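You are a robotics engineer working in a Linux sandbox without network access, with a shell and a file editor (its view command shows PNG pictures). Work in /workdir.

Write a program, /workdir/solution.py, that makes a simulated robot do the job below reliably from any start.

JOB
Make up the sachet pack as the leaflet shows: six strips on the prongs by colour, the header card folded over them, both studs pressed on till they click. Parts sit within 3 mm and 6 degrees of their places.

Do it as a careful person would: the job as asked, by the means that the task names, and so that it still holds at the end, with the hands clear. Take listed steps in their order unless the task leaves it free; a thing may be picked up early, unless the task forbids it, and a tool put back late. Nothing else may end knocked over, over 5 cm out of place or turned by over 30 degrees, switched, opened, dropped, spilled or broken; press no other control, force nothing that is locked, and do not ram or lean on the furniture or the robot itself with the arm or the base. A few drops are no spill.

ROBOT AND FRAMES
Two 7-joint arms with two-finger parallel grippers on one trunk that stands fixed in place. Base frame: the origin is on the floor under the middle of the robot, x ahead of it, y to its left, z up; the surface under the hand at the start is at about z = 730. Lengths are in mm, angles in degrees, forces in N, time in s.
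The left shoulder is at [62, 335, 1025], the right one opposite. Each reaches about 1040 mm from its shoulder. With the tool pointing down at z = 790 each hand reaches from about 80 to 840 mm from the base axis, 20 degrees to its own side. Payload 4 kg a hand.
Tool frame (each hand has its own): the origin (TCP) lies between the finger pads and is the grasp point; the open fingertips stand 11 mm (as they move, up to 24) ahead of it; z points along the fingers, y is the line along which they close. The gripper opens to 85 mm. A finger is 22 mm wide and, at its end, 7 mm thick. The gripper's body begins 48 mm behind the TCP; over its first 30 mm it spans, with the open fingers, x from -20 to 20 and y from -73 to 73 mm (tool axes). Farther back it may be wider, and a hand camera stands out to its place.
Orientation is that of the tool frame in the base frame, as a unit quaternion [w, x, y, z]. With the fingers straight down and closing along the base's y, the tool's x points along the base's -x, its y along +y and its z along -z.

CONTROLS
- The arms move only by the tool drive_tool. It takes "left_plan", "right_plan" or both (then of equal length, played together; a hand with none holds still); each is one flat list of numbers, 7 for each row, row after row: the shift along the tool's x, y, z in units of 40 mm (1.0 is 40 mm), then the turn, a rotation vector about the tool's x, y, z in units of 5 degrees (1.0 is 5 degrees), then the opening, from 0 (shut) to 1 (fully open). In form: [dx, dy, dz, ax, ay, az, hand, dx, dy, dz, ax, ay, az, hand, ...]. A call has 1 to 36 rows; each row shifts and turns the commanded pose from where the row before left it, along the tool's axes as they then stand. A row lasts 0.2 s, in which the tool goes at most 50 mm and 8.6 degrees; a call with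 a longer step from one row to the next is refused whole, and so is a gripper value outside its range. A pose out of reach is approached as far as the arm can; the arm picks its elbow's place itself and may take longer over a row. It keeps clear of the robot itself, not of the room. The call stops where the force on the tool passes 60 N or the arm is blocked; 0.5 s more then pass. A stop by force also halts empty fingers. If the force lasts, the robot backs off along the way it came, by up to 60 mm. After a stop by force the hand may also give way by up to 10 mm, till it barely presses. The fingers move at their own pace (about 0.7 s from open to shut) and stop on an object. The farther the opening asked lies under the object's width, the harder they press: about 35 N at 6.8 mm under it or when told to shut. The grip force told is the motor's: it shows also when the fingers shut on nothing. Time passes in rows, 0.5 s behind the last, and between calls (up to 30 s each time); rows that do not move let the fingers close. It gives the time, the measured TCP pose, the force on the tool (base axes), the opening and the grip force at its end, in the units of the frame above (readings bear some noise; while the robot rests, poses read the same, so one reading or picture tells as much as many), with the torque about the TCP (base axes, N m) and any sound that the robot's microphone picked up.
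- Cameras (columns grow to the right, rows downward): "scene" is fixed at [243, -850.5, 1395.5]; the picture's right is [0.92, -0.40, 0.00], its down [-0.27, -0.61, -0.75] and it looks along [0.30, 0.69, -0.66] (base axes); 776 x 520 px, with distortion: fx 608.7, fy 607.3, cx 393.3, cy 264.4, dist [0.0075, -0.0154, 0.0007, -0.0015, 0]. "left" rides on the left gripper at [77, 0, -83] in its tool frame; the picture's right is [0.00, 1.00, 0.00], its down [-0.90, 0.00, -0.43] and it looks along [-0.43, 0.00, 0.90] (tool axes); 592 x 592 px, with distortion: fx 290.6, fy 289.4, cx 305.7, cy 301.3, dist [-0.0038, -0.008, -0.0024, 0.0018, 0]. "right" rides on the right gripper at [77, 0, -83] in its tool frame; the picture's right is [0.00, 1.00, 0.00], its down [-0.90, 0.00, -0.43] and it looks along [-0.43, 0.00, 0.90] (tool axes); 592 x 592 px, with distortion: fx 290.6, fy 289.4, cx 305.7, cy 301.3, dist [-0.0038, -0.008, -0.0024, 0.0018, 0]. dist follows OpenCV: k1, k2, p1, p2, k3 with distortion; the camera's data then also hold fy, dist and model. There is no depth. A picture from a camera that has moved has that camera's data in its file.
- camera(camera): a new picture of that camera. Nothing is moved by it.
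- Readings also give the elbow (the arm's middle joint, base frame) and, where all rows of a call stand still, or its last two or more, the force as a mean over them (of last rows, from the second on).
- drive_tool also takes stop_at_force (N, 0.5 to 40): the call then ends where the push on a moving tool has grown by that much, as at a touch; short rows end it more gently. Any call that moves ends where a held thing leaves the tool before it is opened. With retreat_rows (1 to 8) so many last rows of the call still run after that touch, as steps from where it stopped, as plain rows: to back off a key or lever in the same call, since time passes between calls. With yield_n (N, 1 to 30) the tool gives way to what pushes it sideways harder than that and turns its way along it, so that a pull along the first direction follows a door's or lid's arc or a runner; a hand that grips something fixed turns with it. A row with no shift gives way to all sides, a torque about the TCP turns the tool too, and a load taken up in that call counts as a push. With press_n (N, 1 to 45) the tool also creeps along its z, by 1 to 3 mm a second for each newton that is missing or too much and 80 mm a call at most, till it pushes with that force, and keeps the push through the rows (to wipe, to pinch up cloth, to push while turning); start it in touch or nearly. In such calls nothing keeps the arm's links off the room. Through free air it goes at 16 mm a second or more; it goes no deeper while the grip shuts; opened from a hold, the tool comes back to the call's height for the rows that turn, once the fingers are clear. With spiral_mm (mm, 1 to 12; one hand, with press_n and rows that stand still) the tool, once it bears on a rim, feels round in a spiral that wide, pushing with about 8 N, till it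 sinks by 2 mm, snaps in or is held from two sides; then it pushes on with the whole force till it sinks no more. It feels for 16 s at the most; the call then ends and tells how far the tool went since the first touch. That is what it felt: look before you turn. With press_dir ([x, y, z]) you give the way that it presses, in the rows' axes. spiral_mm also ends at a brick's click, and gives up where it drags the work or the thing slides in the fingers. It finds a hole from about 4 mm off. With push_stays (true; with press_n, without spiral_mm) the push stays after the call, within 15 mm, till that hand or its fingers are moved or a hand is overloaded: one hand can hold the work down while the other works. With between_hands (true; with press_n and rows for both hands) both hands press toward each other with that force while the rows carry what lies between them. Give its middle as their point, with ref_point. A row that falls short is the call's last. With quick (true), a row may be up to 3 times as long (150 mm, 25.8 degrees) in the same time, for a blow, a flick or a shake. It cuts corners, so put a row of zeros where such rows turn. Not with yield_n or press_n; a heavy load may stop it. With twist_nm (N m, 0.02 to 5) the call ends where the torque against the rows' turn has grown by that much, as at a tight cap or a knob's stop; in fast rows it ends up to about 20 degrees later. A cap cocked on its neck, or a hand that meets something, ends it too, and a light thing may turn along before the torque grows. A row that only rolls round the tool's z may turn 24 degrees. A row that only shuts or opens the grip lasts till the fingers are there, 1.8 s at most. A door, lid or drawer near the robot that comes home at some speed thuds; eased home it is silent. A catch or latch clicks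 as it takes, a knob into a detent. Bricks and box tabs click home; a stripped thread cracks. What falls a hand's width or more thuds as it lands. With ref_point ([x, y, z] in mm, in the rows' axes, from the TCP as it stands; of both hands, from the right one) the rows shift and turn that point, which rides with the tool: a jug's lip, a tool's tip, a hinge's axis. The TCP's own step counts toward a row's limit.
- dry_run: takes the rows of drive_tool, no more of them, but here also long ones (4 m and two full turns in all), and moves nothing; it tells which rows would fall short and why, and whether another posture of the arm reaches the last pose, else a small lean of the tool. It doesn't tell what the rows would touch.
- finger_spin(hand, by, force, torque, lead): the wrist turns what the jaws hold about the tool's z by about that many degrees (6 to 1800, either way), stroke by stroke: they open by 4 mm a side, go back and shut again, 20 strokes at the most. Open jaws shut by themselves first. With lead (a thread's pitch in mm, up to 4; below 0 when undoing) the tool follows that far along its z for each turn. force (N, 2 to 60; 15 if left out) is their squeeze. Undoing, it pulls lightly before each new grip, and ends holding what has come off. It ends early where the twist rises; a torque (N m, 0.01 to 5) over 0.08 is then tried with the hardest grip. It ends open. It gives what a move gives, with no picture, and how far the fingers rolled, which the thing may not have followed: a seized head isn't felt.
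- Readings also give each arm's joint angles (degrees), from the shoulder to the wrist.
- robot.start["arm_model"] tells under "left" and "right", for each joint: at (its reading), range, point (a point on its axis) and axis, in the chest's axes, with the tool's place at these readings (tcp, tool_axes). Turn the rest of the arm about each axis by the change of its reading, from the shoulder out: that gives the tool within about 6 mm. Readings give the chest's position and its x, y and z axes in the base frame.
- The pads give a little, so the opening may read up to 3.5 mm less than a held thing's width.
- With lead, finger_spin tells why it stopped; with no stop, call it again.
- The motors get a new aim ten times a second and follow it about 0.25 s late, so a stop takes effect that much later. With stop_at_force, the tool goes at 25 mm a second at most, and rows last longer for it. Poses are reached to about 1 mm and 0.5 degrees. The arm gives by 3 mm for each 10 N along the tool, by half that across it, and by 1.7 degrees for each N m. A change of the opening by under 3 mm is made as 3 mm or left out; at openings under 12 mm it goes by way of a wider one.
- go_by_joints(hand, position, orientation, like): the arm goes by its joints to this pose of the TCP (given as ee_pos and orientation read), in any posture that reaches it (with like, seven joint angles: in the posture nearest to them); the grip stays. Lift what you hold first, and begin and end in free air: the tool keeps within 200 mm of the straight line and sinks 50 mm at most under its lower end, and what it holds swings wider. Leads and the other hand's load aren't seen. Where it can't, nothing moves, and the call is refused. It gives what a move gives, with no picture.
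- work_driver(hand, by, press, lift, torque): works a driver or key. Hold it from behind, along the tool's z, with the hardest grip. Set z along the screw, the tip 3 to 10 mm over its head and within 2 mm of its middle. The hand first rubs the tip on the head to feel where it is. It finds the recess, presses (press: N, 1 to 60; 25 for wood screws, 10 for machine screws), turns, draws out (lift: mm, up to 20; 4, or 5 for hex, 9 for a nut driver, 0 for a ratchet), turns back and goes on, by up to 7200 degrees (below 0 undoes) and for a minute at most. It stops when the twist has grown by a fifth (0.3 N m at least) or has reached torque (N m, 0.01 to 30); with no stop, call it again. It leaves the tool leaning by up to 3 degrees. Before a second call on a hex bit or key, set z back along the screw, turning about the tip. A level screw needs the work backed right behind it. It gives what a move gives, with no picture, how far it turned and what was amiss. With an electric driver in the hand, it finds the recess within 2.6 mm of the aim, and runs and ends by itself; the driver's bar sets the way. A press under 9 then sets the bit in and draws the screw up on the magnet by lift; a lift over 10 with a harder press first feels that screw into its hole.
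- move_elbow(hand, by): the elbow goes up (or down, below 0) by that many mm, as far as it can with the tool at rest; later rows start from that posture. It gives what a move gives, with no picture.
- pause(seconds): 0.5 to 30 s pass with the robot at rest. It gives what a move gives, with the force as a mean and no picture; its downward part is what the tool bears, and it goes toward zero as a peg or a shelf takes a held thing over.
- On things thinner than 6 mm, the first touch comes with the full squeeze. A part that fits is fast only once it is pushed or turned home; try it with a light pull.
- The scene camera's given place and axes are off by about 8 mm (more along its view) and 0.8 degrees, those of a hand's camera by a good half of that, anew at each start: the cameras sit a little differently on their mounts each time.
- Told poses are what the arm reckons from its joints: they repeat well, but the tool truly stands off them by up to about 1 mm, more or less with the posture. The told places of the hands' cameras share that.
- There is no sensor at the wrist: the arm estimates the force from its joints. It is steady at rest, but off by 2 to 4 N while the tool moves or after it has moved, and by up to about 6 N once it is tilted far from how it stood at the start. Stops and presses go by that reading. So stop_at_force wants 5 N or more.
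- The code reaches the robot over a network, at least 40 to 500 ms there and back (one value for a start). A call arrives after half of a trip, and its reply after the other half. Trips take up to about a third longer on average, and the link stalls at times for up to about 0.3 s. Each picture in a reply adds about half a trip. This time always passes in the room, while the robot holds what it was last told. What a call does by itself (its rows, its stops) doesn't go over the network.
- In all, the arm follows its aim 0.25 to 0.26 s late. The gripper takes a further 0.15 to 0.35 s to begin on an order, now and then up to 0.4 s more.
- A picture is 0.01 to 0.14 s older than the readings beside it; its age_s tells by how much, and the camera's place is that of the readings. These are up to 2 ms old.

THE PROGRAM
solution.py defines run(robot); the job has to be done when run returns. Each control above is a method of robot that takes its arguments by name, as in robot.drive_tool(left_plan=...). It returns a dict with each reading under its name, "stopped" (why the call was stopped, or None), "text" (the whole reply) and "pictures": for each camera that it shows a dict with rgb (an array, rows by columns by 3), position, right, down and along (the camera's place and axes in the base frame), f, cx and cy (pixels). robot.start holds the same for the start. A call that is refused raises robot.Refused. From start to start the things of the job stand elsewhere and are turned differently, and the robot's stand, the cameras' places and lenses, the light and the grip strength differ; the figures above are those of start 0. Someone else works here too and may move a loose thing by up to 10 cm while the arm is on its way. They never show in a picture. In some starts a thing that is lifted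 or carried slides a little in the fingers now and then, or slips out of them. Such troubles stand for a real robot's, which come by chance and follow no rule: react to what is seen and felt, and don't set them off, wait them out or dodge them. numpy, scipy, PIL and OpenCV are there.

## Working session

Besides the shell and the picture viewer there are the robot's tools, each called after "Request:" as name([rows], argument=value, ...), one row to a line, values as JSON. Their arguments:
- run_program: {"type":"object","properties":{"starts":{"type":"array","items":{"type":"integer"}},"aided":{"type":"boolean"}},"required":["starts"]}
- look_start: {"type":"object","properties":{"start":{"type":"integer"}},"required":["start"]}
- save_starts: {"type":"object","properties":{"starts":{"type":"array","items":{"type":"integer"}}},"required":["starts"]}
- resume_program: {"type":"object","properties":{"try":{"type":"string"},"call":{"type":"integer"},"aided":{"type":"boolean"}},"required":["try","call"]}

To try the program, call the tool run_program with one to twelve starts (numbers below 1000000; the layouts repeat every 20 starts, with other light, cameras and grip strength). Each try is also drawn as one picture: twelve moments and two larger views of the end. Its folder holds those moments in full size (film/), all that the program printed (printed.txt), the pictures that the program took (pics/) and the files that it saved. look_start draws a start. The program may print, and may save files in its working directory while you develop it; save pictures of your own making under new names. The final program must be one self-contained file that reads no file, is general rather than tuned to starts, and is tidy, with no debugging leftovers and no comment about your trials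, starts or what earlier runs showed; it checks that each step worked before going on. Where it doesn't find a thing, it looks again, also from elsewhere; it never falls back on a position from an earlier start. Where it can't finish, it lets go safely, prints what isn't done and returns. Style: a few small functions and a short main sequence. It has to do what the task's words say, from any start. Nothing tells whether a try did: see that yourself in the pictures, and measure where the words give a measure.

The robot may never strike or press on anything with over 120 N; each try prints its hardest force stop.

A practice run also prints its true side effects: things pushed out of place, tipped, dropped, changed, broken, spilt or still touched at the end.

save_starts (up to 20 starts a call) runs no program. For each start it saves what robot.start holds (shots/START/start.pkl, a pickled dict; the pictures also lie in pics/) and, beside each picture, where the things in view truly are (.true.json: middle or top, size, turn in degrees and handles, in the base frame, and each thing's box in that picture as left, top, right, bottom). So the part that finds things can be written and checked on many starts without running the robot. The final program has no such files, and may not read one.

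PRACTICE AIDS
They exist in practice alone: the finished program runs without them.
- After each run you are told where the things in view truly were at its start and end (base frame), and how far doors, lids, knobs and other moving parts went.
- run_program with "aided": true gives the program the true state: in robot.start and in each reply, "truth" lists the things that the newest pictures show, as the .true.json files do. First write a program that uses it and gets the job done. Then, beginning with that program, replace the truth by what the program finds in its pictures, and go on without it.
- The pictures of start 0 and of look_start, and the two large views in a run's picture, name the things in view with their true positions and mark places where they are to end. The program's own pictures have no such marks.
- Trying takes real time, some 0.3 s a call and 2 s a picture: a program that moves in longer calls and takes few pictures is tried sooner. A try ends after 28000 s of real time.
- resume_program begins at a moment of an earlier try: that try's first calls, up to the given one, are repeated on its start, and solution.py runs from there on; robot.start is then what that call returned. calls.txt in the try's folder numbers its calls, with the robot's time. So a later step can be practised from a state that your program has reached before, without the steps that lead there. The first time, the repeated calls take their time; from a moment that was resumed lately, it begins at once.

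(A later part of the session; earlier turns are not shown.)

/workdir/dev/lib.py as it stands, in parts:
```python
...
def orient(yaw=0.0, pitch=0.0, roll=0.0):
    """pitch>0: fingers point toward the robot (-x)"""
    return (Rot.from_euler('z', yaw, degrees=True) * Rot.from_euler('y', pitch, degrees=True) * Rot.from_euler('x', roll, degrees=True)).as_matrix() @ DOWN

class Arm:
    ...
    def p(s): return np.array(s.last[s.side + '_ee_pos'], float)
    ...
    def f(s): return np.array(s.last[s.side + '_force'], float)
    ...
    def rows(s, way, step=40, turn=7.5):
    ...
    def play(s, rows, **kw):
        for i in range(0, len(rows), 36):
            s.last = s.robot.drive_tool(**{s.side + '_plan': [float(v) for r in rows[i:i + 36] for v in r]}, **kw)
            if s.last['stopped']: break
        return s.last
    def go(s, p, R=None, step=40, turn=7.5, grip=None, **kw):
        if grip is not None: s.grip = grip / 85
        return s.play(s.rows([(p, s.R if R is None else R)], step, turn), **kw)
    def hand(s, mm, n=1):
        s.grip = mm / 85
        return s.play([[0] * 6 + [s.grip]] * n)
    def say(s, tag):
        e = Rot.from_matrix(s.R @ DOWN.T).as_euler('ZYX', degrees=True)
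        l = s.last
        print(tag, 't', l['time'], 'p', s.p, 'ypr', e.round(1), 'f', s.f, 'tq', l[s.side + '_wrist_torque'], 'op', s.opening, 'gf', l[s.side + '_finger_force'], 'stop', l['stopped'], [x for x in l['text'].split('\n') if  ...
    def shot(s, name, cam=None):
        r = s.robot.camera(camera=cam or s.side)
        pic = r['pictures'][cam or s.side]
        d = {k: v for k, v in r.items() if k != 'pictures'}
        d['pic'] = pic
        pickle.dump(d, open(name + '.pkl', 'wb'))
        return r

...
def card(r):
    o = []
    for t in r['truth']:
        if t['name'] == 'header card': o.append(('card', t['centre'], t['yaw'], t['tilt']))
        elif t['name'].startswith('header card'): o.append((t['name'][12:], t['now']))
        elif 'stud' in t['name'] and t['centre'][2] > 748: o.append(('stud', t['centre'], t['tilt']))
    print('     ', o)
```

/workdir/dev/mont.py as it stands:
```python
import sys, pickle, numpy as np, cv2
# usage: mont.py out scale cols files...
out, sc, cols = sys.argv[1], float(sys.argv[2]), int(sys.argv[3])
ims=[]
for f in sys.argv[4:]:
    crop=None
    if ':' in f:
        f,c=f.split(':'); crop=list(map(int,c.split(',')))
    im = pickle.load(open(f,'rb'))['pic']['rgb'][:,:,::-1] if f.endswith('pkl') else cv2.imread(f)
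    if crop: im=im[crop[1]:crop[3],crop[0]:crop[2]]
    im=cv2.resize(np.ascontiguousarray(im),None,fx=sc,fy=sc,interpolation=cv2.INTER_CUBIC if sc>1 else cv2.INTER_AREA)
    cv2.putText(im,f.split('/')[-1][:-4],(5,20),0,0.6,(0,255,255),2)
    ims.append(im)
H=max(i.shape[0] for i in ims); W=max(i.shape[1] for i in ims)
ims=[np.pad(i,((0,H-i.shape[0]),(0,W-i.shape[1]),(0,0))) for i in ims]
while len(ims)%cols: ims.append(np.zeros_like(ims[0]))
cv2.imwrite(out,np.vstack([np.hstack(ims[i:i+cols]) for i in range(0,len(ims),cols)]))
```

Request:
resume_program(try="004_start0", call=119, aided=true)

```text
start 0: the program ran to its end; ended at 213 s after 27 calls; force stops 0; side effects: pack card is still touched; pack card front is still touched; pack chilli a is still touched; picture: runs/007_start0/film.png
truly, at the start (base frame, mm): pepper strip middle [500.0, -155.0, 754.0], turned -90.0 degrees; pepper strip middle [500.0, -473.0, 754.0], turned -90.0 degrees; turmeric strip middle [500.0, -87.0, 754.0], turned -90.0 degrees; turmeric strip middle [500.0, -541.0, 754.0], turned -90.0 degrees; chilli strip middle [500.0, -19.0, 754.0], turned -90.0 degrees; chilli strip middle [500.0, -405.0, 754.0], turned -90.0 degrees; fastener stud middle [554.0, -124.0, 746.0], turned 31.0 degrees; fastener stud middle [552.0, -434.0, 746.0], turned -39.0 degrees; header card middle [526.0, -280.0, 764.0], turned -90.0 degrees; header card spine middle [551.0, -280.0, 755.0], turned to -0.0 degrees (shut 90.0, open 0.0); sachet pack work board middle [455.0, -280.0, 744.0], turned -90.0 degrees; header card front middle [576.0, -280.0, 755.0], turned to -0.0 degrees (shut 90.0, open 0.0); second sachet of the other chilli strip middle [452.0, -405.0,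 754.0], turned to 0.0 degrees (shut -60.0, open 60.0); third sachet of the other chilli strip middle [412.0, -405.0, 754.0], turned to -0.0 degrees (shut -60.0, open 60.0); second sachet of the first pepper strip middle [452.0, -155.0, 754.0], turned to 0.0 degrees (shut -60.0, open 60.0); third sachet of the first pepper strip middle [412.0, -155.0, 754.0], turned to -0.0 degrees (shut -60.0, open 60.0)
truly, at the end (base frame, mm): pepper strip middle [510.0, -253.0, 757.0], turned -90.0 degrees; pepper strip middle [510.0, -306.0, 757.0], turned -90.0 degrees; turmeric strip middle [511.0, -252.0, 761.0], turned -92.0 degrees; turmeric strip middle [510.0, -306.0, 761.0], turned -90.0 degrees; chilli strip middle [510.0, -258.0, 773.0], turned -72.0 degrees; chilli strip middle [510.0, -307.0, 765.0], turned -90.0 degrees; fastener stud middle [554.0, -124.0, 746.0], turned 31.0 degrees; fastener stud middle [552.0, -434.0, 746.0], turned -39.0 degrees; header card middle [526.0, -280.0, 764.0], turned -90.0 degrees; header card spine middle [547.0, -280.0, 762.0], turned to 70.3 degrees (shut 90.0, open 0.0); header card front middle [554.0, -280.0, 786.0], turned to 2.5 degrees (shut 90.0, open 0.0); second sachet of the first chilli strip middle [463.0, -266.0, 765.0], turned to 7.5 degrees (shut -60.0, open 60.0); second sachet of the other chilli strip middle [462.0, -307.0, 765.0], turned to 0.0 degrees (shut -60.0, open 60.0); second sachet of the other turmeric strip middle [462.0, -306.0, 761.0], turned to 0.0 degrees (shut -60.0, open 60.0); second sachet of the first turmeric strip middle [463.0, -250.0, 761.0], turned to 0.0 degrees (shut -60.0, open 60.0); second sachet of the other pepper strip middle [462.0, -306.0, 757.0], turned to 0.0 degrees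 (shut -60.0, open 60.0)
truly, parts that move: header card spine turns from 90 (shut) to 0 (open) degrees: -0 at the start, -0 to 102.5 on the way, 70.3 at the end; header card front turns from 90 (shut) to 0 (open) degrees: -0 at the start, -0 to 8.9 on the way, 2.5 at the end; second sachet of the other chilli strip turns from -60 (shut) to 60 (open) degrees: 0 at the start, 0 to 0.1 on the way, 0 at the end; third sachet of the other chilli strip turns from -60 (shut) to 60 (open) degrees: -0 at the start, -0 to -0 on the way, -0 at the end; second sachet of the first pepper strip turns from -60 (shut) to 60 (open) degrees: 0 at the start, 0 to 0 on the way, 0 at the end; third sachet of the first pepper strip turns from -60 (shut) to 60 (open) degrees: -0 at the start, -0 to -0 on the way, -0 at the end; second sachet of the first chilli strip turns from -60 (shut) to 60 (open) degrees: 0 at the start, 0 to 8 on the way, 7.5 at the end; second sachet of the first turmeric strip turns from -60 (shut) to 60 (open) degrees: 0 at the start, 0 to 0 on the way, 0 at the end
] f [ 0.3 -0.2  1.3] tq [0.26, 0.39, 0.05] op 0.0 gf 28.0 stop None []
a t 179.4 p [ 516.5 -279.3  781.6] ypr [ -0.1 -25.1  -0.2] f [-1.9 -0.6  4.8] tq [0.19, 0.04, 0.1] op 0.0 gf 25.1 stop None []
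l t 182.4 p [556.4 -99.2 919.9] ypr [ -0.1   0.3 -49.7] f [0.4 0.7 0.3] tq [-0.19, 0.24, -0.09] op 85.0 gf 0.0 stop None []
l t 185.0 p [ 593.9 -236.4  830.7] ypr [  0.2  -0.2 -50.1] f [ 0.1 -0.8  1.2] tq [0.11, 0.18, 0.01] op 85.0 gf 0.1 stop None []
l t 187.6 p [ 592.8 -244.6  788. ] ypr [  0.2  -0.2 -50.1] f [ 0.4 -0.1  2. ] tq [0.25, 0.11, -0.01] op 85.0 gf 0.0 stop None []
      [('card', [526.0, -280.0, 764.0], -90.0, 0), ('spine', -0.0), ('front', -0.0)]
l t 189.8 p [ 593.2 -260.   788. ] ypr [ -0.2  -0.1 -50.3] f [-0.1 -0.3  1.5] tq [0.16, 0.24, -0.02] op 85.0 gf 0.1 stop None []
      [('card', [526.0, -280.0, 764.0], -90.0, 0), ('front', 0.0), ('spine', 0.0)]
phi10 t 191.7 p [ 592.6 -260.8  794.6] ypr [ -0.2   0.3 -50.1] f [0.8 1.9 1.5] tq [0.33, 0.1, -0.08] op 85.0 gf 0.0 stop None []
      [('card', [526.0, -280.0, 764.0], -90.0, 0), ('front', 3.8), ('spine', 7.2)]
   right f [-2.6 -0.7  9.2]
phi30 t 194.5 p [ 587.4 -260.9  806.3] ypr [  0.1  -0.5 -49.9] f [1.2 1.8 1.3] tq [0.32, 0.07, -0.12] op 85.0 gf 0.4 stop None []
      [('card', [526.0, -280.0, 764.0], -90.0, 0), ('spine', 23.5), ('front', 8.9)]
   right f [-2.3 -0.7  9.2]
phi50 t 196.5 p [ 579.1 -261.9  817.3] ypr [  0.1   0.2 -50.1] f [1.4 0.7 0.3] tq [0.27, 0.1, -0.27] op 85.0 gf 0.6 stop None []
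      [('card', [526.0, -280.0, 764.0], -90.0, 0), ('spine', 46.0), ('front', 8.7)]
   right f [-2.4 -0.9  9.3]
phi70 t 198.5 p [ 568.4 -260.8  823.9] ypr [  0.    0.3 -50.2] f [ 1.2 -0.3  0.8] tq [0.27, 0.09, -0.09] op 85.0 gf 0.0 stop None []
      [('card', [526.0, -280.0, 764.0], -90.0, 0), ('spine', 65.1), ('front', 8.1)]
   right f [-2.3 -0.9  9.5]
phi90 t 200.6 p [ 555.2 -261.1  825.9] ypr [  0.   -0.1 -49.7] f [2.4 0.1 1.8] tq [0.43, 0.04, -0.21] op 85.0 gf 0.1 stop None []
      [('card', [526.0, -280.0, 764.0], -90.0, 0), ('front', 6.6), ('spine', 87.5)]
   right f [-2.2 -0.8  8.9]
phi100 t 202.4 p [ 547.9 -260.6  826.6] ypr [ -0.1  -0.  -50.2] f [ 2.1 -0.5  2.5] tq [0.37, 0.11, -0.2] op 85.0 gf 0.0 stop None []
      [('front', 6.0), ('card', [526.0, -280.0, 764.0], -90.0, 0), ('spine', 102.5)]
   right f [-2.2 -1.2 10.8]
      [('card', [526.0, -280.0, 764.0], -90.0, 0), ('spine', 70.3), ('front', 2.5)]
      [('card', [526.0, -280.0, 764.0], -90.0, 0), ('spine', 70.3), ('front', 2.5)]
```

```bash
cd /workdir; R=runs/007_start0; python3 dev/mont.py v/a.png 0.8 4 $R/{f0,f1,f3,f5,f6,f7,g3,h2}.pkl
```

```text
(no output)
```

View /workdir/v/a.png

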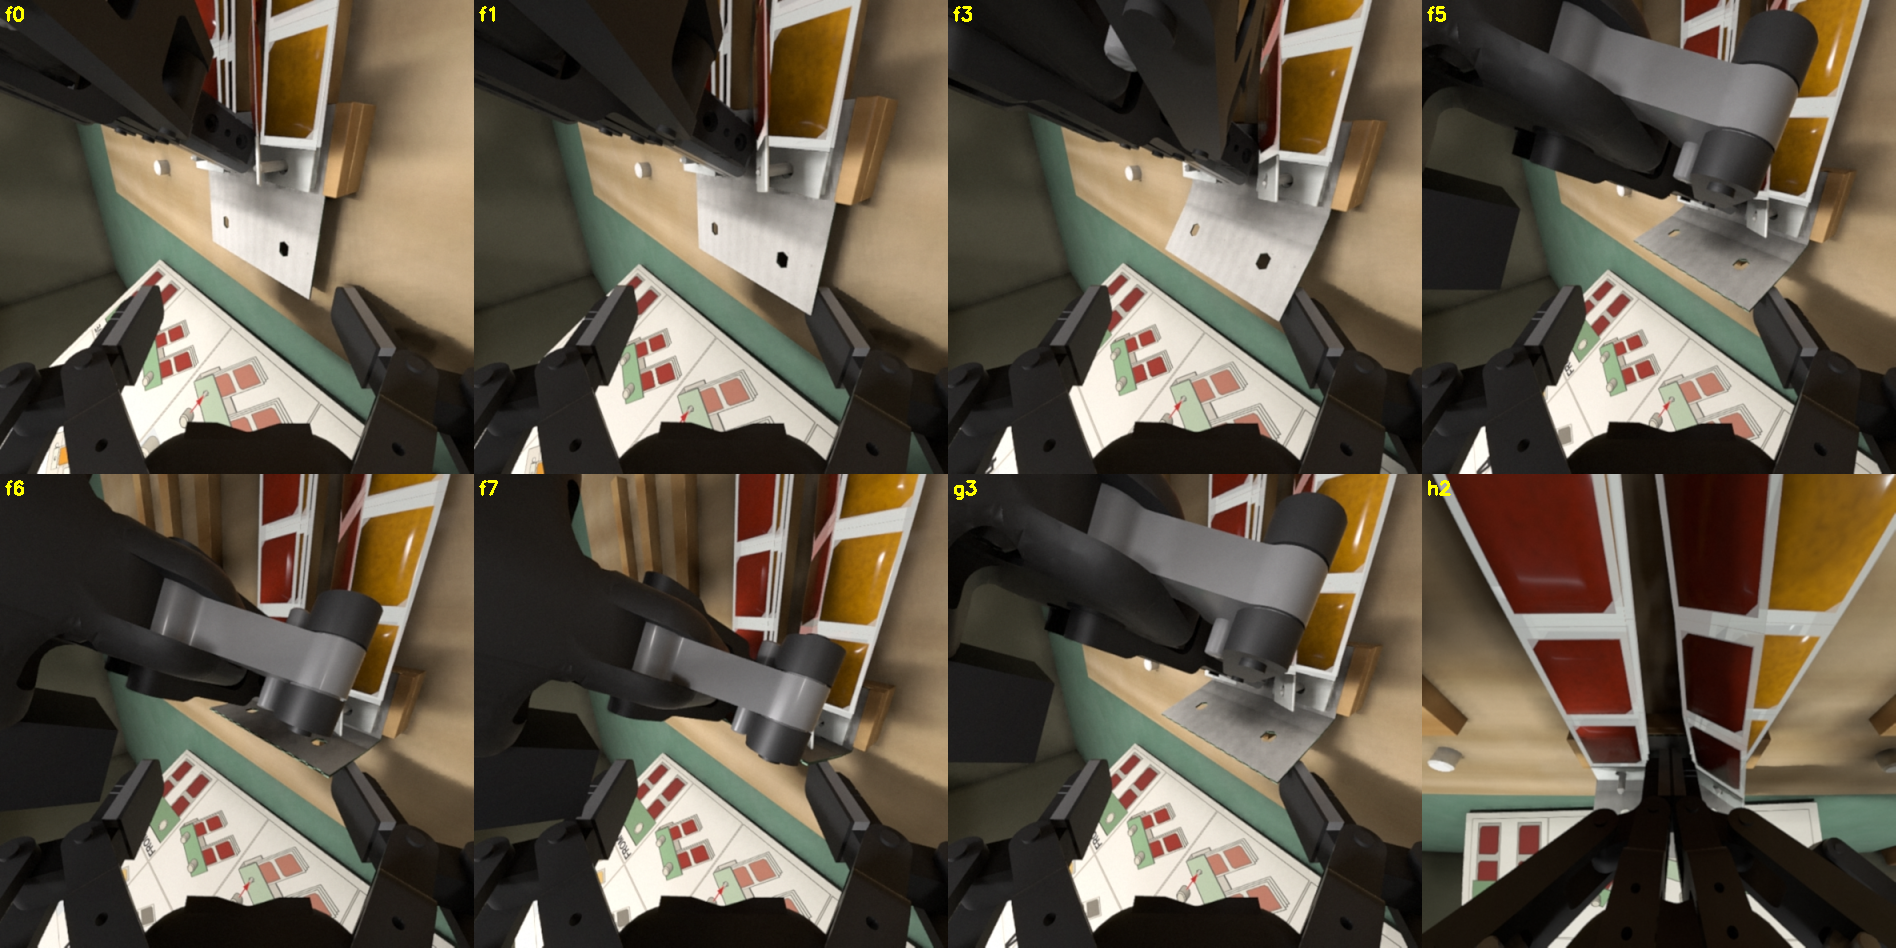

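```bash
cd /workdir; cat > dev/e4.py <<'EOF'
def run(robot):
    a = Arm(robot, 'right'); l = Arm(robot, 'left')
    cx, cy = 526, -280
    H = orient(0, -25, 0)
    def edge(x, y, z): return np.array([cx + x, cy + y, z]) - H @ [11, 0, 21.3]
    a.go(edge(-20, 0, 800), H, grip=45)
    a.go(edge(-20, 0, 771), H, step=10); a.say('a')
    a.play([[0]*6+[a.grip]]*3, press_n=8, push_stays=True, press_dir=list(H.T @ [0, 0, -1])); a.say('a')
    l.last = a.last
    Q = orient(0, 0, -50)
    def tip(x, y, z): return np.array([cx + x, cy + y, z]) - Q @ [11, 42.5, 11]
    l.go(tip(20, 200, 880), Q, grip=85)
    l.go(tip(56, 62, 790), Q)
    l.go(tip(56, 55, 748), Q, step=10, stop_at_force=8)
    l.go(tip(56, 38, 748), Q, step=5)
    r = 38
    l.play(l.rows([(tip(18 + r * np.cos(ph), 38, 755 + r * np.sin(ph) - 6.5), Q) for ph in np.radians(np.arange(10, 101, 10))], step=7)); l.say('100'); card(l.shot('f1'))
    l.play(l.rows([(tip(60, 38, 786), Q), (tip(70, 60, 786), Q)], step=7)); l.say('back'); card(l.shot('f2'))
    robot.pause(seconds=5); card(l.shot('f3'))
    l.go(tip(70, 80, 830), Q, grip=0)
    card(l.shot('f4'))
EOF
cat dev/lib.py dev/e4.py > solution.py
```

```text
(no output)
```

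Request:
resume_program(try="004_start0", call=119, aided=true)

```text
start 0: the program ran to its end; ended at 206 s after 15 calls; force stops 0; side effects: pack chilli a is still touched; pack chilli b is still touched; picture: runs/008_start0/film.png
truly, at the start (base frame, mm): pepper strip middle [500.0, -155.0, 754.0], turned -90.0 degrees; pepper strip middle [500.0, -473.0, 754.0], turned -90.0 degrees; turmeric strip middle [500.0, -87.0, 754.0], turned -90.0 degrees; turmeric strip middle [500.0, -541.0, 754.0], turned -90.0 degrees; chilli strip middle [500.0, -19.0, 754.0], turned -90.0 degrees; chilli strip middle [500.0, -405.0, 754.0], turned -90.0 degrees; fastener stud middle [554.0, -124.0, 746.0], turned 31.0 degrees; fastener stud middle [552.0, -434.0, 746.0], turned -39.0 degrees; header card middle [526.0, -280.0, 764.0], turned -90.0 degrees; header card spine middle [551.0, -280.0, 755.0], turned to -0.0 degrees (shut 90.0, open 0.0); sachet pack work board middle [455.0, -280.0, 744.0], turned -90.0 degrees; header card front middle [576.0, -280.0, 755.0], turned to -0.0 degrees (shut 90.0, open 0.0); second sachet of the other chilli strip middle [452.0, -405.0, 754.0], turned to 0.0 degrees (shut -60.0, open 60.0); third sachet of the other chilli strip middle [412.0, -405.0, 754.0], turned to -0.0 degrees (shut -60.0, open 60.0); second sachet of the first pepper strip middle [452.0, -155.0, 754.0], turned to 0.0 degrees (shut -60.0, open 60.0); third sachet of the first pepper strip middle [412.0, -155.0, 754.0], turned to -0.0 degrees (shut -60.0, open 60.0)
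truly, at the end (base frame, mm): pepper strip middle [510.0, -254.0, 757.0], turned -90.0 degrees; pepper strip middle [511.0, -306.0, 757.0], turned -90.0 degrees; turmeric strip middle [511.0, -254.0, 761.0], turned -90.0 degrees; turmeric strip middle [511.0, -306.0, 761.0], turned -90.0 degrees; chilli strip middle [511.0, -254.0, 765.0], turned -90.0 degrees; chilli strip middle [511.0, -306.0, 765.0], turned -90.0 degrees; fastener stud middle [554.0, -124.0, 746.0], turned 31.0 degrees; fastener stud middle [552.0, -434.0, 746.0], turned -39.0 degrees; header card middle [526.0, -281.0, 764.0], turned -90.0 degrees; header card spine middle [549.0, -281.0, 760.0], turned to 51.5 degrees (shut 90.0, open 0.0); header card front middle [564.0, -281.0, 781.0], turned to 1.4 degrees (shut 90.0, open 0.0); second sachet of the first chilli strip middle [463.0, -254.0, 766.0], turned to -0.3 degrees (shut -60.0, open 60.0); second sachet of the other chilli strip middle [463.0, -306.0, 766.0], turned to -0.3 degrees (shut -60.0, open 60.0); second sachet of the other turmeric strip middle [463.0, -306.0, 761.0], turned to 0.4 degrees (shut -60.0, open 60.0); second sachet of the first turmeric strip middle [463.0, -254.0, 761.0], turned to 0.4 degrees (shut -60.0, open 60.0); second sachet of the other pepper strip middle [463.0, -306.0, 758.0], turned to 0.3 degrees (shut -60.0, open 60.0)
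truly, parts that move: header card spine turns from 90 (shut) to 0 (open) degrees: -0 at the start, -0 to 100.7 on the way, 51.5 at the end; header card front turns from 90 (shut) to 0 (open) degrees: -0 at the start, -0 to 5.8 on the way, 1.4 at the end; second sachet of the other chilli strip turns from -60 (shut) to 60 (open) degrees: 0 at the start, -0.8 to 0 on the way, -0.3 at the end; third sachet of the other chilli strip turns from -60 (shut) to 60 (open) degrees: -0 at the start, -0 to -0 on the way, -0 at the end; second sachet of the first pepper strip turns from -60 (shut) to 60 (open) degrees: 0 at the start, 0 to 0.3 on the way, 0.3 at the end; third sachet of the first pepper strip turns from -60 (shut) to 60 (open) degrees: -0 at the start, -0 to -0 on the way, -0 at the end; second sachet of the first chilli strip turns from -60 (shut) to 60 (open) degrees: 0 at the start, -0.3 to 0 on the way, -0.3 at the end; second sachet of the first turmeric strip turns from -60 (shut) to 60 (open) degrees: 0 at the start, 0 to 0.5 on the way, 0.4 at the end
a t 177.7 p [ 507.9 -279.9  793.9] ypr [ -0.2 -25.1   0.2] f [ 0.3 -0.6  0.6] tq [0.32, 0.31, 0.01] op 45.1 gf 0.0 stop None []
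a t 179.1 p [ 508.3 -280.   791.4] ypr [  0.  -25.3   0. ] f [-0.6 -0.9  7.5] tq [0.3, 0.42, -0.06] op 45.5 gf 1.0 stop None []
100 t 193.0 p [ 548.1 -260.7  825.7] ypr [  0.4  -0.3 -50.3] f [ 1.4 -1.1  1.4] tq [0.23, 0.02, -0.14] op 85.0 gf 0.0 stop None []
      [('front', 5.7), ('card', [525.0, -281.0, 764.0], -90.0, 2), ('spine', 100.7)]
back t 196.8 p [ 607.1 -239.9  826.1] ypr [ -0.2   0.1 -49.5] f [-1.4 -1.1  1.7] tq [0.3, -0.13, 0.02] op 85.0 gf 0.0 stop None []
      [('card', [526.0, -281.0, 764.0], -90.0, 0), ('spine', 51.5), ('front', 1.5)]
      [('card', [526.0, -281.0, 764.0], -90.0, 0), ('spine', 51.5), ('front', 1.4)]
      [('card', [526.0, -281.0, 764.0], -90.0, 0), ('spine', 51.5), ('front', 1.4)]
```

```bash
cd /workdir; tail -n 3 runs/008_start0/calls.txt; cat > dev/e5.py <<'EOF'
def run(robot):
    a = Arm(robot, 'right'); l = Arm(robot, 'left')
    a.grip = 45/85; l.grip = 0
    cx, cy = 526, -280
    Q = orient(0, 0, -45)
    def tip(x, y, z): return np.array([cx + x, cy + y, z]) - Q @ [11, 7, 24]
    l.go(tip(58, 50, 786), Q); 
    l.go(tip(56, 36, 784), Q, step=10); l.say('in'); card(l.shot('f0'))
    l.play(l.rows([(tip(18 + 50 * np.cos(ph), 36, 745 + 50 * np.sin(ph)), Q) for ph in np.radians(np.arange(50, 91, 10))], step=7)); l.say('90'); card(l.shot('f1'))
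    k = 2
    for b in (15, 30, 45):
        ph = np.radians(90 + b)
        l.go(tip(18 + 26 * np.cos(ph), 36, 769.5 + 26 * np.sin(ph)), Q, step=5); l.say('b%d' % b); card(l.shot('f%d' % k)); k += 1
    a.last = l.last; a.say('r')
    a.shot('h0')
    a.go(a.p + [-15, 0, 25], step=8); a.go(a.p + [-40, -20, 20], step=20); card(a.shot('h1'))
    l.last = a.last
    for b in (60, 75, 90):
        ph = np.radians(90 + b)
        l.go(tip(18 + 26 * np.cos(ph), 36, 769.5 + 26 * np.sin(ph)), Q, step=5); l.say('b%d' % b); card(l.shot('f%d' % k)); k += 1
    card(a.shot('h2'))
    l.go(l.p + [0, 0, 8], Q, step=3); card(l.shot('g1'))
    l.go(l.p + [20, 0, 30], Q, step=5); card(l.shot('g2'))
    l.go(l.p + [20, 0, 10], Q, step=5); card(l.shot('g3'))
EOF
cat dev/lib.py dev/e5.py > solution.py
```

```text
132 203.6 s camera
133 205.6 s drive_tool
134 205.9 s camera
```

Request:
resume_program(try="008_start0", call=134, aided=true)

```text
start 0: the program ran to its end; ended at 237 s after 28 calls; force stops 0; side effects: none; picture: runs/009_start0/film.png
truly, at the start (base frame, mm): pepper strip middle [500.0, -155.0, 754.0], turned -90.0 degrees; pepper strip middle [500.0, -473.0, 754.0], turned -90.0 degrees; turmeric strip middle [500.0, -87.0, 754.0], turned -90.0 degrees; turmeric strip middle [500.0, -541.0, 754.0], turned -90.0 degrees; chilli strip middle [500.0, -19.0, 754.0], turned -90.0 degrees; chilli strip middle [500.0, -405.0, 754.0], turned -90.0 degrees; fastener stud middle [554.0, -124.0, 746.0], turned 31.0 degrees; fastener stud middle [552.0, -434.0, 746.0], turned -39.0 degrees; header card middle [526.0, -280.0, 764.0], turned -90.0 degrees; header card spine middle [551.0, -280.0, 755.0], turned to -0.0 degrees (shut 90.0,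 open 0.0); sachet pack work board middle [455.0, -280.0, 744.0], turned -90.0 degrees; header card front middle [576.0, -280.0, 755.0], turned to -0.0 degrees (shut 90.0, open 0.0); second sachet of the other chilli strip middle [452.0, -405.0, 754.0], turned to 0.0 degrees (shut -60.0, open 60.0); third sachet of the other chilli strip middle [412.0, -405.0, 754.0], turned to -0.0 degrees (shut -60.0, open 60.0); second sachet of the first pepper strip middle [452.0, -155.0, 754.0], turned to 0.0 degrees (shut -60.0, open 60.0); third sachet of the first pepper strip middle [412.0, -155.0, 754.0], turned to -0.0 degrees (shut -60.0, open 60.0)
truly, at the end (base frame, mm): pepper strip middle [509.0, -254.0, 757.0], turned -90.0 degrees; pepper strip middle [511.0, -306.0, 757.0], turned -90.0 degrees; turmeric strip middle [509.0, -254.0, 761.0], turned -90.0 degrees; turmeric strip middle [510.0, -306.0, 761.0], turned -90.0 degrees; chilli strip middle [509.0, -254.0, 765.0], turned -90.0 degrees; chilli strip middle [509.0, -306.0, 765.0], turned -90.0 degrees; fastener stud middle [554.0, -124.0, 746.0], turned 31.0 degrees; fastener stud middle [552.0, -434.0, 746.0], turned -39.0 degrees; second sachet of the other chilli strip middle [461.0, -306.0, 765.0], turned to 0.0 degrees (shut -60.0, open 60.0); second sachet of the other turmeric strip middle [462.0, -306.0, 761.0], turned to 0.0 degrees (shut -60.0, open 60.0); third sachet of the other chilli strip middle [421.0, -307.0, 765.0], turned to -0.0 degrees (shut -60.0, open 60.0); header card front middle [544.0, -280.0, 785.0], turned to 41.1 degrees (shut 90.0, open 0.0); second sachet of the other pepper strip middle [462.0, -306.0, 757.0], turned to 0.0 degrees (shut -60.0, open 60.0); third sachet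 of the other turmeric strip middle [422.0, -306.0, 761.0], turned to -0.0 degrees (shut -60.0, open 60.0); third sachet of the other pepper strip middle [422.0, -306.0, 757.0], turned to -0.0 degrees (shut -60.0, open 60.0); second sachet of the first chilli strip middle [460.0, -255.0, 765.0], turned to 0.0 degrees (shut -60.0, open 60.0)
truly, parts that move: header card spine turns from 90 (shut) to 0 (open) degrees: -0 at the start, -0 to 115.2 on the way, 98.9 at the end; header card front turns from 90 (shut) to 0 (open) degrees: -0 at the start, -0 to 79.4 on the way, 41.1 at the end; second sachet of the other chilli strip turns from -60 (shut) to 60 (open) degrees: 0 at the start, -2.5 to 0 on the way, 0 at the end; third sachet of the other chilli strip turns from -60 (shut) to 60 (open) degrees: -0 at the start, -0 to -0 on the way, -0 at the end; second sachet of the first pepper strip turns from -60 (shut) to 60 (open) degrees: 0 at the start, 0 to 0.3 on the way, 0.3 at the end; third sachet of the first pepper strip turns from -60 (shut) to 60 (open) degrees: -0 at the start, -0 to -0 on the way, -0 at the end; second sachet of the first chilli strip turns from -60 (shut) to 60 (open) degrees: 0 at the start, -2.2 to 0 on the way, 0 at the end; second sachet of the first turmeric strip turns from -60 (shut) to 60 (open) degrees: 0 at the start, -0.1 to 0.7 on the way, 0 at the end
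in t 208.8 p [ 592.6 -231.6  805.1] ypr [ -0.1  -0.1 -45. ] f [0.2 0.2 2.4] tq [0.17, 0.11, -0.05] op 0.0 gf 28.1 stop None []
      [('card', [526.0, -281.0, 764.0], -90.0, 0), ('spine', 51.5), ('front', 1.4)]
90 t 212.0 p [ 555.4 -232.1  817.7] ypr [ -0.1  -0.1 -45. ] f [ 0.7 -0.2  1.7] tq [0.26, -0.03, -0.1] op 0.0 gf 27.9 stop None []
      [('front', 4.3), ('card', [526.0, -281.0, 764.0], -90.0, 1), ('spine', 86.8)]
b15 t 214.7 p [ 548.3 -232.7  816.8] ypr [ -0.    0.4 -45. ] f [ 2.1 -0.1  2.5] tq [0.24, 0.16, -0.08] op 0.0 gf 27.7 stop None []
      [('front', 5.0), ('card', [526.0, -281.0, 764.0], -90.0, 1), ('spine', 96.3)]
b30 t 216.6 p [ 542.2 -231.4  813.4] ypr [ -0.   -0.3 -45.2] f [ 0.6 -1.6  1.9] tq [0.29, 0.03, 0.07] op 0.0 gf 28.2 stop None []
      [('front', 5.8), ('card', [526.0, -280.0, 764.0], -90.0, 1), ('spine', 105.4)]
b45 t 218.4 p [ 536.2 -232.   809.5] ypr [  0.5   0.3 -44.9] f [2.2 0.2 2.8] tq [0.41, 0.25, -0.18] op 0.0 gf 27.9 stop None []
      [('front', 8.9), ('card', [526.0, -281.0, 764.0], -90.0, 2), ('spine', 112.6)]
r t 218.4 p [ 508.6 -280.   791.3] ypr [  0.  -25.3   0. ] f [ 0.3 -0.7  7.8] tq [0.32, 0.46, -0.09] op 45.5 gf 0.6 stop None []
      [('front', 6.1), ('spine', 112.7), ('card', [525.0, -281.0, 765.0], -89.0, 3)]
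b60 t 224.3 p [ 534.2 -231.9  806.1] ypr [  0.1  -0.5 -44.9] f [ 2.9 -0.4  5. ] tq [0.2, 0.25, -0.08] op 0.0 gf 27.8 stop None []
      [('front', 10.3), ('spine', 114.7), ('card', [525.0, -281.0, 765.0], -89.0, 4)]
b75 t 226.1 p [ 528.4 -231.5  797.4] ypr [ -0.3   0.2 -44.8] f [ 2.1 -0.7  5.3] tq [0.46, 0.18, 0.06] op 0.0 gf 27.1 stop None []
      [('front', 61.9), ('spine', 98.9), ('card', [524.0, -280.0, 766.0], -89.0, 7)]
b90 t 227.8 p [ 529.  -232.1  790.6] ypr [  0.2  -0.2 -45. ] f [ 1.6 -0.5  4.5] tq [0.22, 0.11, 0.11] op 0.0 gf 27.9 stop None []
      [('front', 79.4), ('card', [525.0, -281.0, 764.0], -89.0, 1), ('spine', 97.5)]
      [('front', 79.4), ('card', [526.0, -281.0, 764.0], -89.0, 1), ('spine', 97.5)]
      [('front', 60.5), ('card', [525.0, -281.0, 765.0], -89.0, 3), ('spine', 98.9)]
      [('front', 41.1)]
      [('front', 41.1)]
```

```bash
cd /workdir; R=runs/009_start0; python3 dev/mont.py v/a.png 0.8 4 $R/{f0,f4,h1,f5,f6,f7,h2,g3}.pkl
```

```text
(no output)
```

View /workdir/v/a.png

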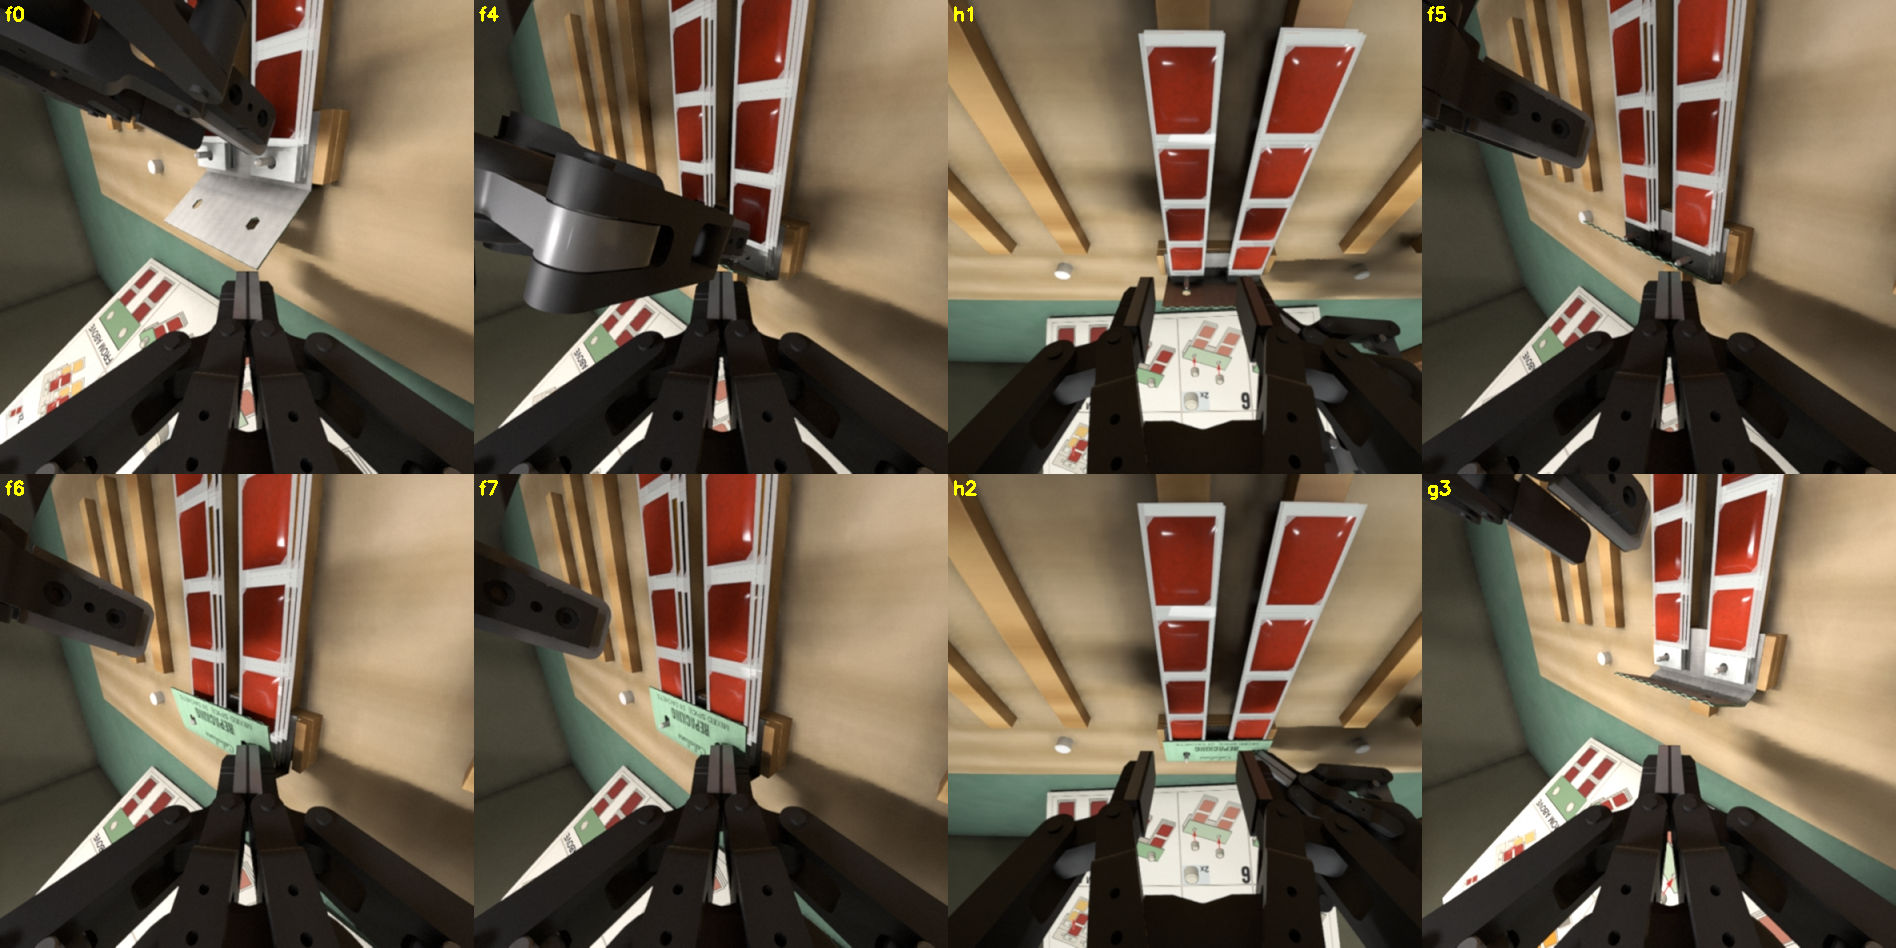

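```bash
cd /workdir; cat > dev/e6.py <<'EOF'
def run(robot):
    a = Arm(robot, 'right'); l = Arm(robot, 'left')
    cx, cy = 526, -280
    H = orient(0, 0, 30)
    def edge(x, y, z): return np.array([cx + x, cy + y, z]) - H @ [-11, -7, 24]
    a.go(edge(-23, 26, 800), H, grip=0)
    a.go(edge(-23, 26, 771), H, step=10); a.say('a')
    a.play([[0]*6+[a.grip]]*3, press_n=12, push_stays=True, press_dir=list(H.T @ [0, 0, -1])); a.say('a'); print(a.last['right_joint angles'])
    l.last = a.last
    Q = orient(0, 0, -50)
    def tip(x, y, z): return np.array([cx + x, cy + y, z]) - Q @ [11, 42.5, 11]
    l.go(tip(20, 200, 880), Q, grip=85)
    l.go(tip(56, 62, 790), Q)
    l.go(tip(56, 55, 748), Q, step=10, stop_at_force=8)
    l.go(tip(56, 38, 748), Q, step=5)
    r = 38
    l.play(l.rows([(tip(18 + r * np.cos(ph), 38, 755 + r * np.sin(ph) - 6.5), Q) for ph in np.radians(np.arange(10, 51, 10))], step=7)); l.say('50'); card(l.shot('f0'))
    l.play(l.rows([(tip(18 + r * np.cos(ph), 38, 755 + r * np.sin(ph) - 6.5), Q) for ph in np.radians(np.arange(60, 101, 10))], step=7)); l.say('100'); card(l.shot('f1'))
    l.play(l.rows([(tip(60, 38, 786), Q), (tip(70, 60, 786), Q)], step=7)); l.say('back'); card(l.shot('f2'))
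    l.go(tip(70, 80, 830), Q, grip=0)
    def tip(x, y, z): return np.array([cx + x, cy + y, z]) - Q @ [11, 7, 24]
    l.go(tip(58, 50, 786), Q); 
    l.go(tip(56, 39, 784), Q, step=10); l.say('in'); card(l.shot('f3'))
    l.play(l.rows([(tip(18 + 50 * np.cos(ph), 39, 745 + 50 * np.sin(ph)), Q) for ph in np.radians(np.arange(50, 91, 10))], step=7)); l.say('90'); card(l.shot('f4'))
    k = 5
    for b in (20, 40, 55, 65, 75, 85, 90):
        ph = np.radians(90 + b)
        l.go(tip(18 + 26 * np.cos(ph), 39, 769.5 + 26 * np.sin(ph)), Q, step=5); l.say('b%d' % b); card(l.shot('f%d' % k)); k += 1
    l.play([[0]*6+[l.grip]]*3, press_n=7, push_stays=True, press_dir=list(Q.T @ [0, 0, -1])); l.say('press'); card(l.shot('f%d' % k))
    a.last = l.last; a.say('r')
    a.go(a.p + [-5, -5, 25], step=8); a.go([cx - 20, cy - 100, 830], orient(), grip=40); card(a.shot('h1'))
    l.last = a.last; l.say('l')
    for yaw in (0, 20, 45):
        print(yaw, robot.dry_run(right_plan=[float(v) for r in a.rows([([cx + 4, cy - 26, 830], orient(yaw)), ([cx + 4, cy - 26, 794], orient(yaw))]) for v in r[:6] + [15 / 85]])['text'])
EOF
cat dev/lib.py dev/e6.py > solution.py
```

```text
(no output)
```

Request:
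resume_program(try="004_start0", call=119, aided=true)

```text
start 0: the program ran to its end; ended at 226 s after 41 calls; force stops 0; side effects: pack card front is still touched; picture: runs/010_start0/film.png
truly, at the start (base frame, mm): pepper strip middle [500.0, -155.0, 754.0], turned -90.0 degrees; pepper strip middle [500.0, -473.0, 754.0], turned -90.0 degrees; turmeric strip middle [500.0, -87.0, 754.0], turned -90.0 degrees; turmeric strip middle [500.0, -541.0, 754.0], turned -90.0 degrees; chilli strip middle [500.0, -19.0, 754.0], turned -90.0 degrees; chilli strip middle [500.0, -405.0, 754.0], turned -90.0 degrees; fastener stud middle [554.0, -124.0, 746.0], turned 31.0 degrees; fastener stud middle [552.0, -434.0, 746.0], turned -39.0 degrees; header card middle [526.0, -280.0, 764.0], turned -90.0 degrees; header card spine middle [551.0, -280.0, 755.0], turned to -0.0 degrees (shut 90.0, open 0.0); sachet pack work board middle [455.0, -280.0, 744.0], turned -90.0 degrees; header card front middle [576.0, -280.0, 755.0], turned to -0.0 degrees (shut 90.0, open 0.0); second sachet of the other chilli strip middle [452.0, -405.0, 754.0], turned to 0.0 degrees (shut -60.0, open 60.0); third sachet of the other chilli strip middle [412.0, -405.0, 754.0], turned to -0.0 degrees (shut -60.0, open 60.0); second sachet of the first pepper strip middle [452.0, -155.0, 754.0], turned to 0.0 degrees (shut -60.0, open 60.0); third sachet of the first pepper strip middle [412.0, -155.0, 754.0], turned to -0.0 degrees (shut -60.0, open 60.0)
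truly, at the end (base frame, mm): pepper strip middle [511.0, -254.0, 757.0], turned -90.0 degrees; pepper strip middle [510.0, -306.0, 758.0], turned -90.0 degrees; turmeric strip middle [511.0, -254.0, 761.0], turned -90.0 degrees; turmeric strip middle [510.0, -306.0, 762.0], turned -90.0 degrees; chilli strip middle [511.0, -254.0, 765.0], turned -90.0 degrees; chilli strip middle [510.0, -306.0, 766.0], turned -90.0 degrees; fastener stud middle [552.0, -434.0, 746.0], turned -39.0 degrees; header card front middle [524.0, -280.0, 768.0], turned to 83.5 degrees (shut 90.0, open 0.0); header card middle [526.0, -280.0, 764.0], turned -90.0 degrees; header card spine middle [543.0, -280.0, 762.0], turned to 97.5 degrees (shut 90.0, open 0.0); second sachet of the first chilli strip middle [463.0, -254.0, 765.0], turned to 0.0 degrees (shut -60.0, open 60.0); second sachet of the first turmeric strip middle [463.0, -254.0, 761.0], turned to 0.0 degrees (shut -60.0, open 60.0); second sachet of the first pepper strip middle [463.0, -254.0, 758.0], turned to 0.0 degrees (shut -60.0, open 60.0); sachet pack work board middle [455.0, -280.0, 744.0], turned -90.0 degrees; second sachet of the other chilli strip middle [462.0, -306.0, 765.0], turned to -0.2 degrees (shut -60.0, open 60.0); second sachet of the other turmeric strip middle [462.0, -306.0, 761.0], turned to -0.2 degrees (shut -60.0, open 60.0)
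truly, parts that move: header card spine turns from 90 (shut) to 0 (open) degrees: -0 at the start, -0 to 111.7 on the way, 97.5 at the end; header card front turns from 90 (shut) to 0 (open) degrees: -0 at the start, -0 to 83.5 on the way, 83.5 at the end; second sachet of the other chilli strip turns from -60 (shut) to 60 (open) degrees: 0 at the start, -0.4 to 0 on the way, -0.2 at the end; third sachet of the other chilli strip turns from -60 (shut) to 60 (open) degrees: -0 at the start, -0 to -0 on the way, -0 at the end; second sachet of the first pepper strip turns from -60 (shut) to 60 (open) degrees: 0 at the start, -2.2 to 0 on the way, 0 at the end; third sachet of the first pepper strip turns from -60 (shut) to 60 (open) degrees: -0 at the start, -0 to -0 on the way, -0 at the end; second sachet of the first chilli strip turns from -60 (shut) to 60 (open) degrees: 0 at the start, -6.3 to 0 on the way, 0 at the end; second sachet of the first turmeric strip turns from -60 (shut) to 60 (open) degrees: 0 at the start, -6 to 0 on the way, 0 at the end
pr [  0.    0.3 -49.8] f [0.8 0.2 2.3] tq [0.2, 0.14, -0.02] op 0.0 gf 24.7 stop None []
      [('card', [527.0, -280.0, 764.0], -90.0, 0), ('front', 1.5)]
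90 t 206.2 p [ 555.2 -227.6  815.5] ypr [ -0.   -0.3 -50.1] f [1. 0. 2.] tq [0.25, 0.04, -0.1] op 0.0 gf 25.1 stop None []
      [('card', [526.0, -280.0, 764.0], -90.0, 0), ('front', 5.0), ('spine', 87.9)]
b20 t 208.2 p [ 546.2 -226.7  814.4] ypr [  0.    0.5 -50.3] f [ 1.5 -1.3  2.2] tq [0.43, 0.11, -0.02] op 0.0 gf 25.3 stop None []
      [('front', 6.0), ('card', [526.0, -280.0, 764.0], -90.0, 0), ('spine', 99.1)]
b40 t 210.0 p [ 538.5 -226.9  810.5] ypr [  0.1  -0.5 -49.7] f [ 1.2 -0.4  3.5] tq [0.45, 0.13, -0.04] op 0.0 gf 25.4 stop None []
      [('front', 7.0), ('card', [526.0, -280.0, 764.0], -90.0, 0), ('spine', 110.8)]
b55 t 211.8 p [ 534.6 -227.8  806.1] ypr [ -0.4   0.2 -50.1] f [ 3.  -1.4  5.2] tq [0.41, 0.22, -0.12] op 0.0 gf 25.4 stop None []
      [('front', 18.1), ('card', [526.0, -280.0, 764.0], -90.0, 1), ('spine', 111.5)]
b65 t 213.6 p [ 531.  -227.4  801.5] ypr [  0.2   0.1 -50.3] f [ 2.9 -1.7  3.6] tq [0.21, 0.11, -0.08] op 0.0 gf 24.9 stop None []
      [('front', 43.3), ('card', [526.0, -280.0, 764.0], -90.0, 1), ('spine', 103.0)]
b75 t 215.2 p [ 529.6 -226.7  795.8] ypr [  0.3  -0.  -49.8] f [ 2.1 -0.3  3.5] tq [0.03, 0.2, -0.09] op 0.0 gf 24.8 stop None []
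      [('front', 62.8), ('card', [526.0, -280.0, 764.0], -90.0, 1), ('spine', 98.8)]
b85 t 216.8 p [ 529.3 -227.1  793.6] ypr [ -0.3   0.  -49.8] f [0.9 1.1 4. ] tq [0.35, 0.13, 0.15] op 0.0 gf 24.8 stop None []
      [('front', 69.5), ('card', [526.0, -280.0, 764.0], -90.0, 0), ('spine', 97.9)]
b90 t 218.3 p [ 529.  -227.   789.6] ypr [ -0.3   0.  -49.9] f [ 0.7 -0.9  4.4] tq [0.34, 0.07, 0.0] op 0.0 gf 24.7 stop None []
      [('front', 79.4), ('card', [526.0, -280.0, 764.0], -90.0, 0), ('spine', 97.5)]
press t 220.3 p [ 529.  -226.6  788.1] ypr [ -0.3   0.  -49.9] f [ 1.  -0.6  5.4] tq [0.3, -0.01, 0.06] op 0.0 gf 24.9 stop None []
      [('front', 83.2), ('card', [527.0, -280.0, 764.0], -90.0, 0), ('spine', 97.5)]
r t 220.3 p [ 492.9 -259.8  789.4] ypr [-0.2 -0.4 30.3] f [-1.8 -0.5 12.4] tq [0.32, 0.03, -0.01] op 0.0 gf 28.3 stop None []
      [('front', 83.5), ('card', [526.0, -280.0, 764.0], -90.0, 0), ('spine', 97.5)]
l t 224.3 p [ 528.9 -226.8  787.6] ypr [ -0.3  -0.1 -50.1] f [ 0.9 -0.4  6.8] tq [0.32, -0.01, 0.03] op 0.0 gf 24.7 stop None []
0 every row is in reach
20 every row is in reach
45 every row is in reach
```

```bash
cd /workdir; tail -n 4 runs/010_start0/calls.txt; cat > dev/e7.py <<'EOF'
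def run(robot):
    a = Arm(robot, 'right'); l = Arm(robot, 'left')
    l.grip = 0
    cx, cy = 526, -280
    Q = l.R; D = orient()
    for i in range(2):
        l.play(l.rows([(l.p + [1.5, 0, 0], Q)], step=0.7), press_n=8, push_stays=True, press_dir=list(Q.T @ [0, 0, -1])); l.say('drag'); card(l.shot('d%d' % i))
    a.last = l.last
    for k, (s, py) in enumerate([((552, -434), -26), ((554, -124), 26)]):
        a.go([*s, 830], D, grip=32); a.shot('p%d' % k)
        a.go([*s, 775], D, step=15); a.go([*s, 767.5], D, step=4); a.shot('q%d' % k)
        a.hand(0); a.say('grip')
        a.go([*s, 830], D, step=20); card(a.shot('r%d' % k))
        a.go([cx + 4, cy + py, 820], D, step=25); a.say('over'); card(a.shot('s%d' % k))
        a.go([cx + 4, cy + py, 808], D, step=5); a.say('over'); card(a.shot('t%d' % k))
        for j in range(6):
            a.go([cx + 4, cy + py, a.p[2] - 3], D, step=1.5); a.say('down'); card(a.last) if a.last.get('truth') else 0
            if a.f[2] > 28: break
        card(a.shot('u%d' % k))
        a.hand(26); a.go(a.p + [0, 0, 30], D, step=10); card(a.shot('v%d' % k))
        if k == 0:
            l.last = a.last
            l.go(l.p + [0, 5, 10], Q, step=4); l.go(l.p + [-20, 80, 80], Q); l.go([400, 200, 1000], D)
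            a.last = l.last; card(a.shot('w'))
    a.go([cx + 20, cy, 830], D, grip=85); card(a.shot('end'))
EOF
cat dev/lib.py dev/e7.py > solution.py
```

```text
157 224.7 s camera
158 225.3 s dry_run
159 225.7 s dry_run
160 226.1 s dry_run
```

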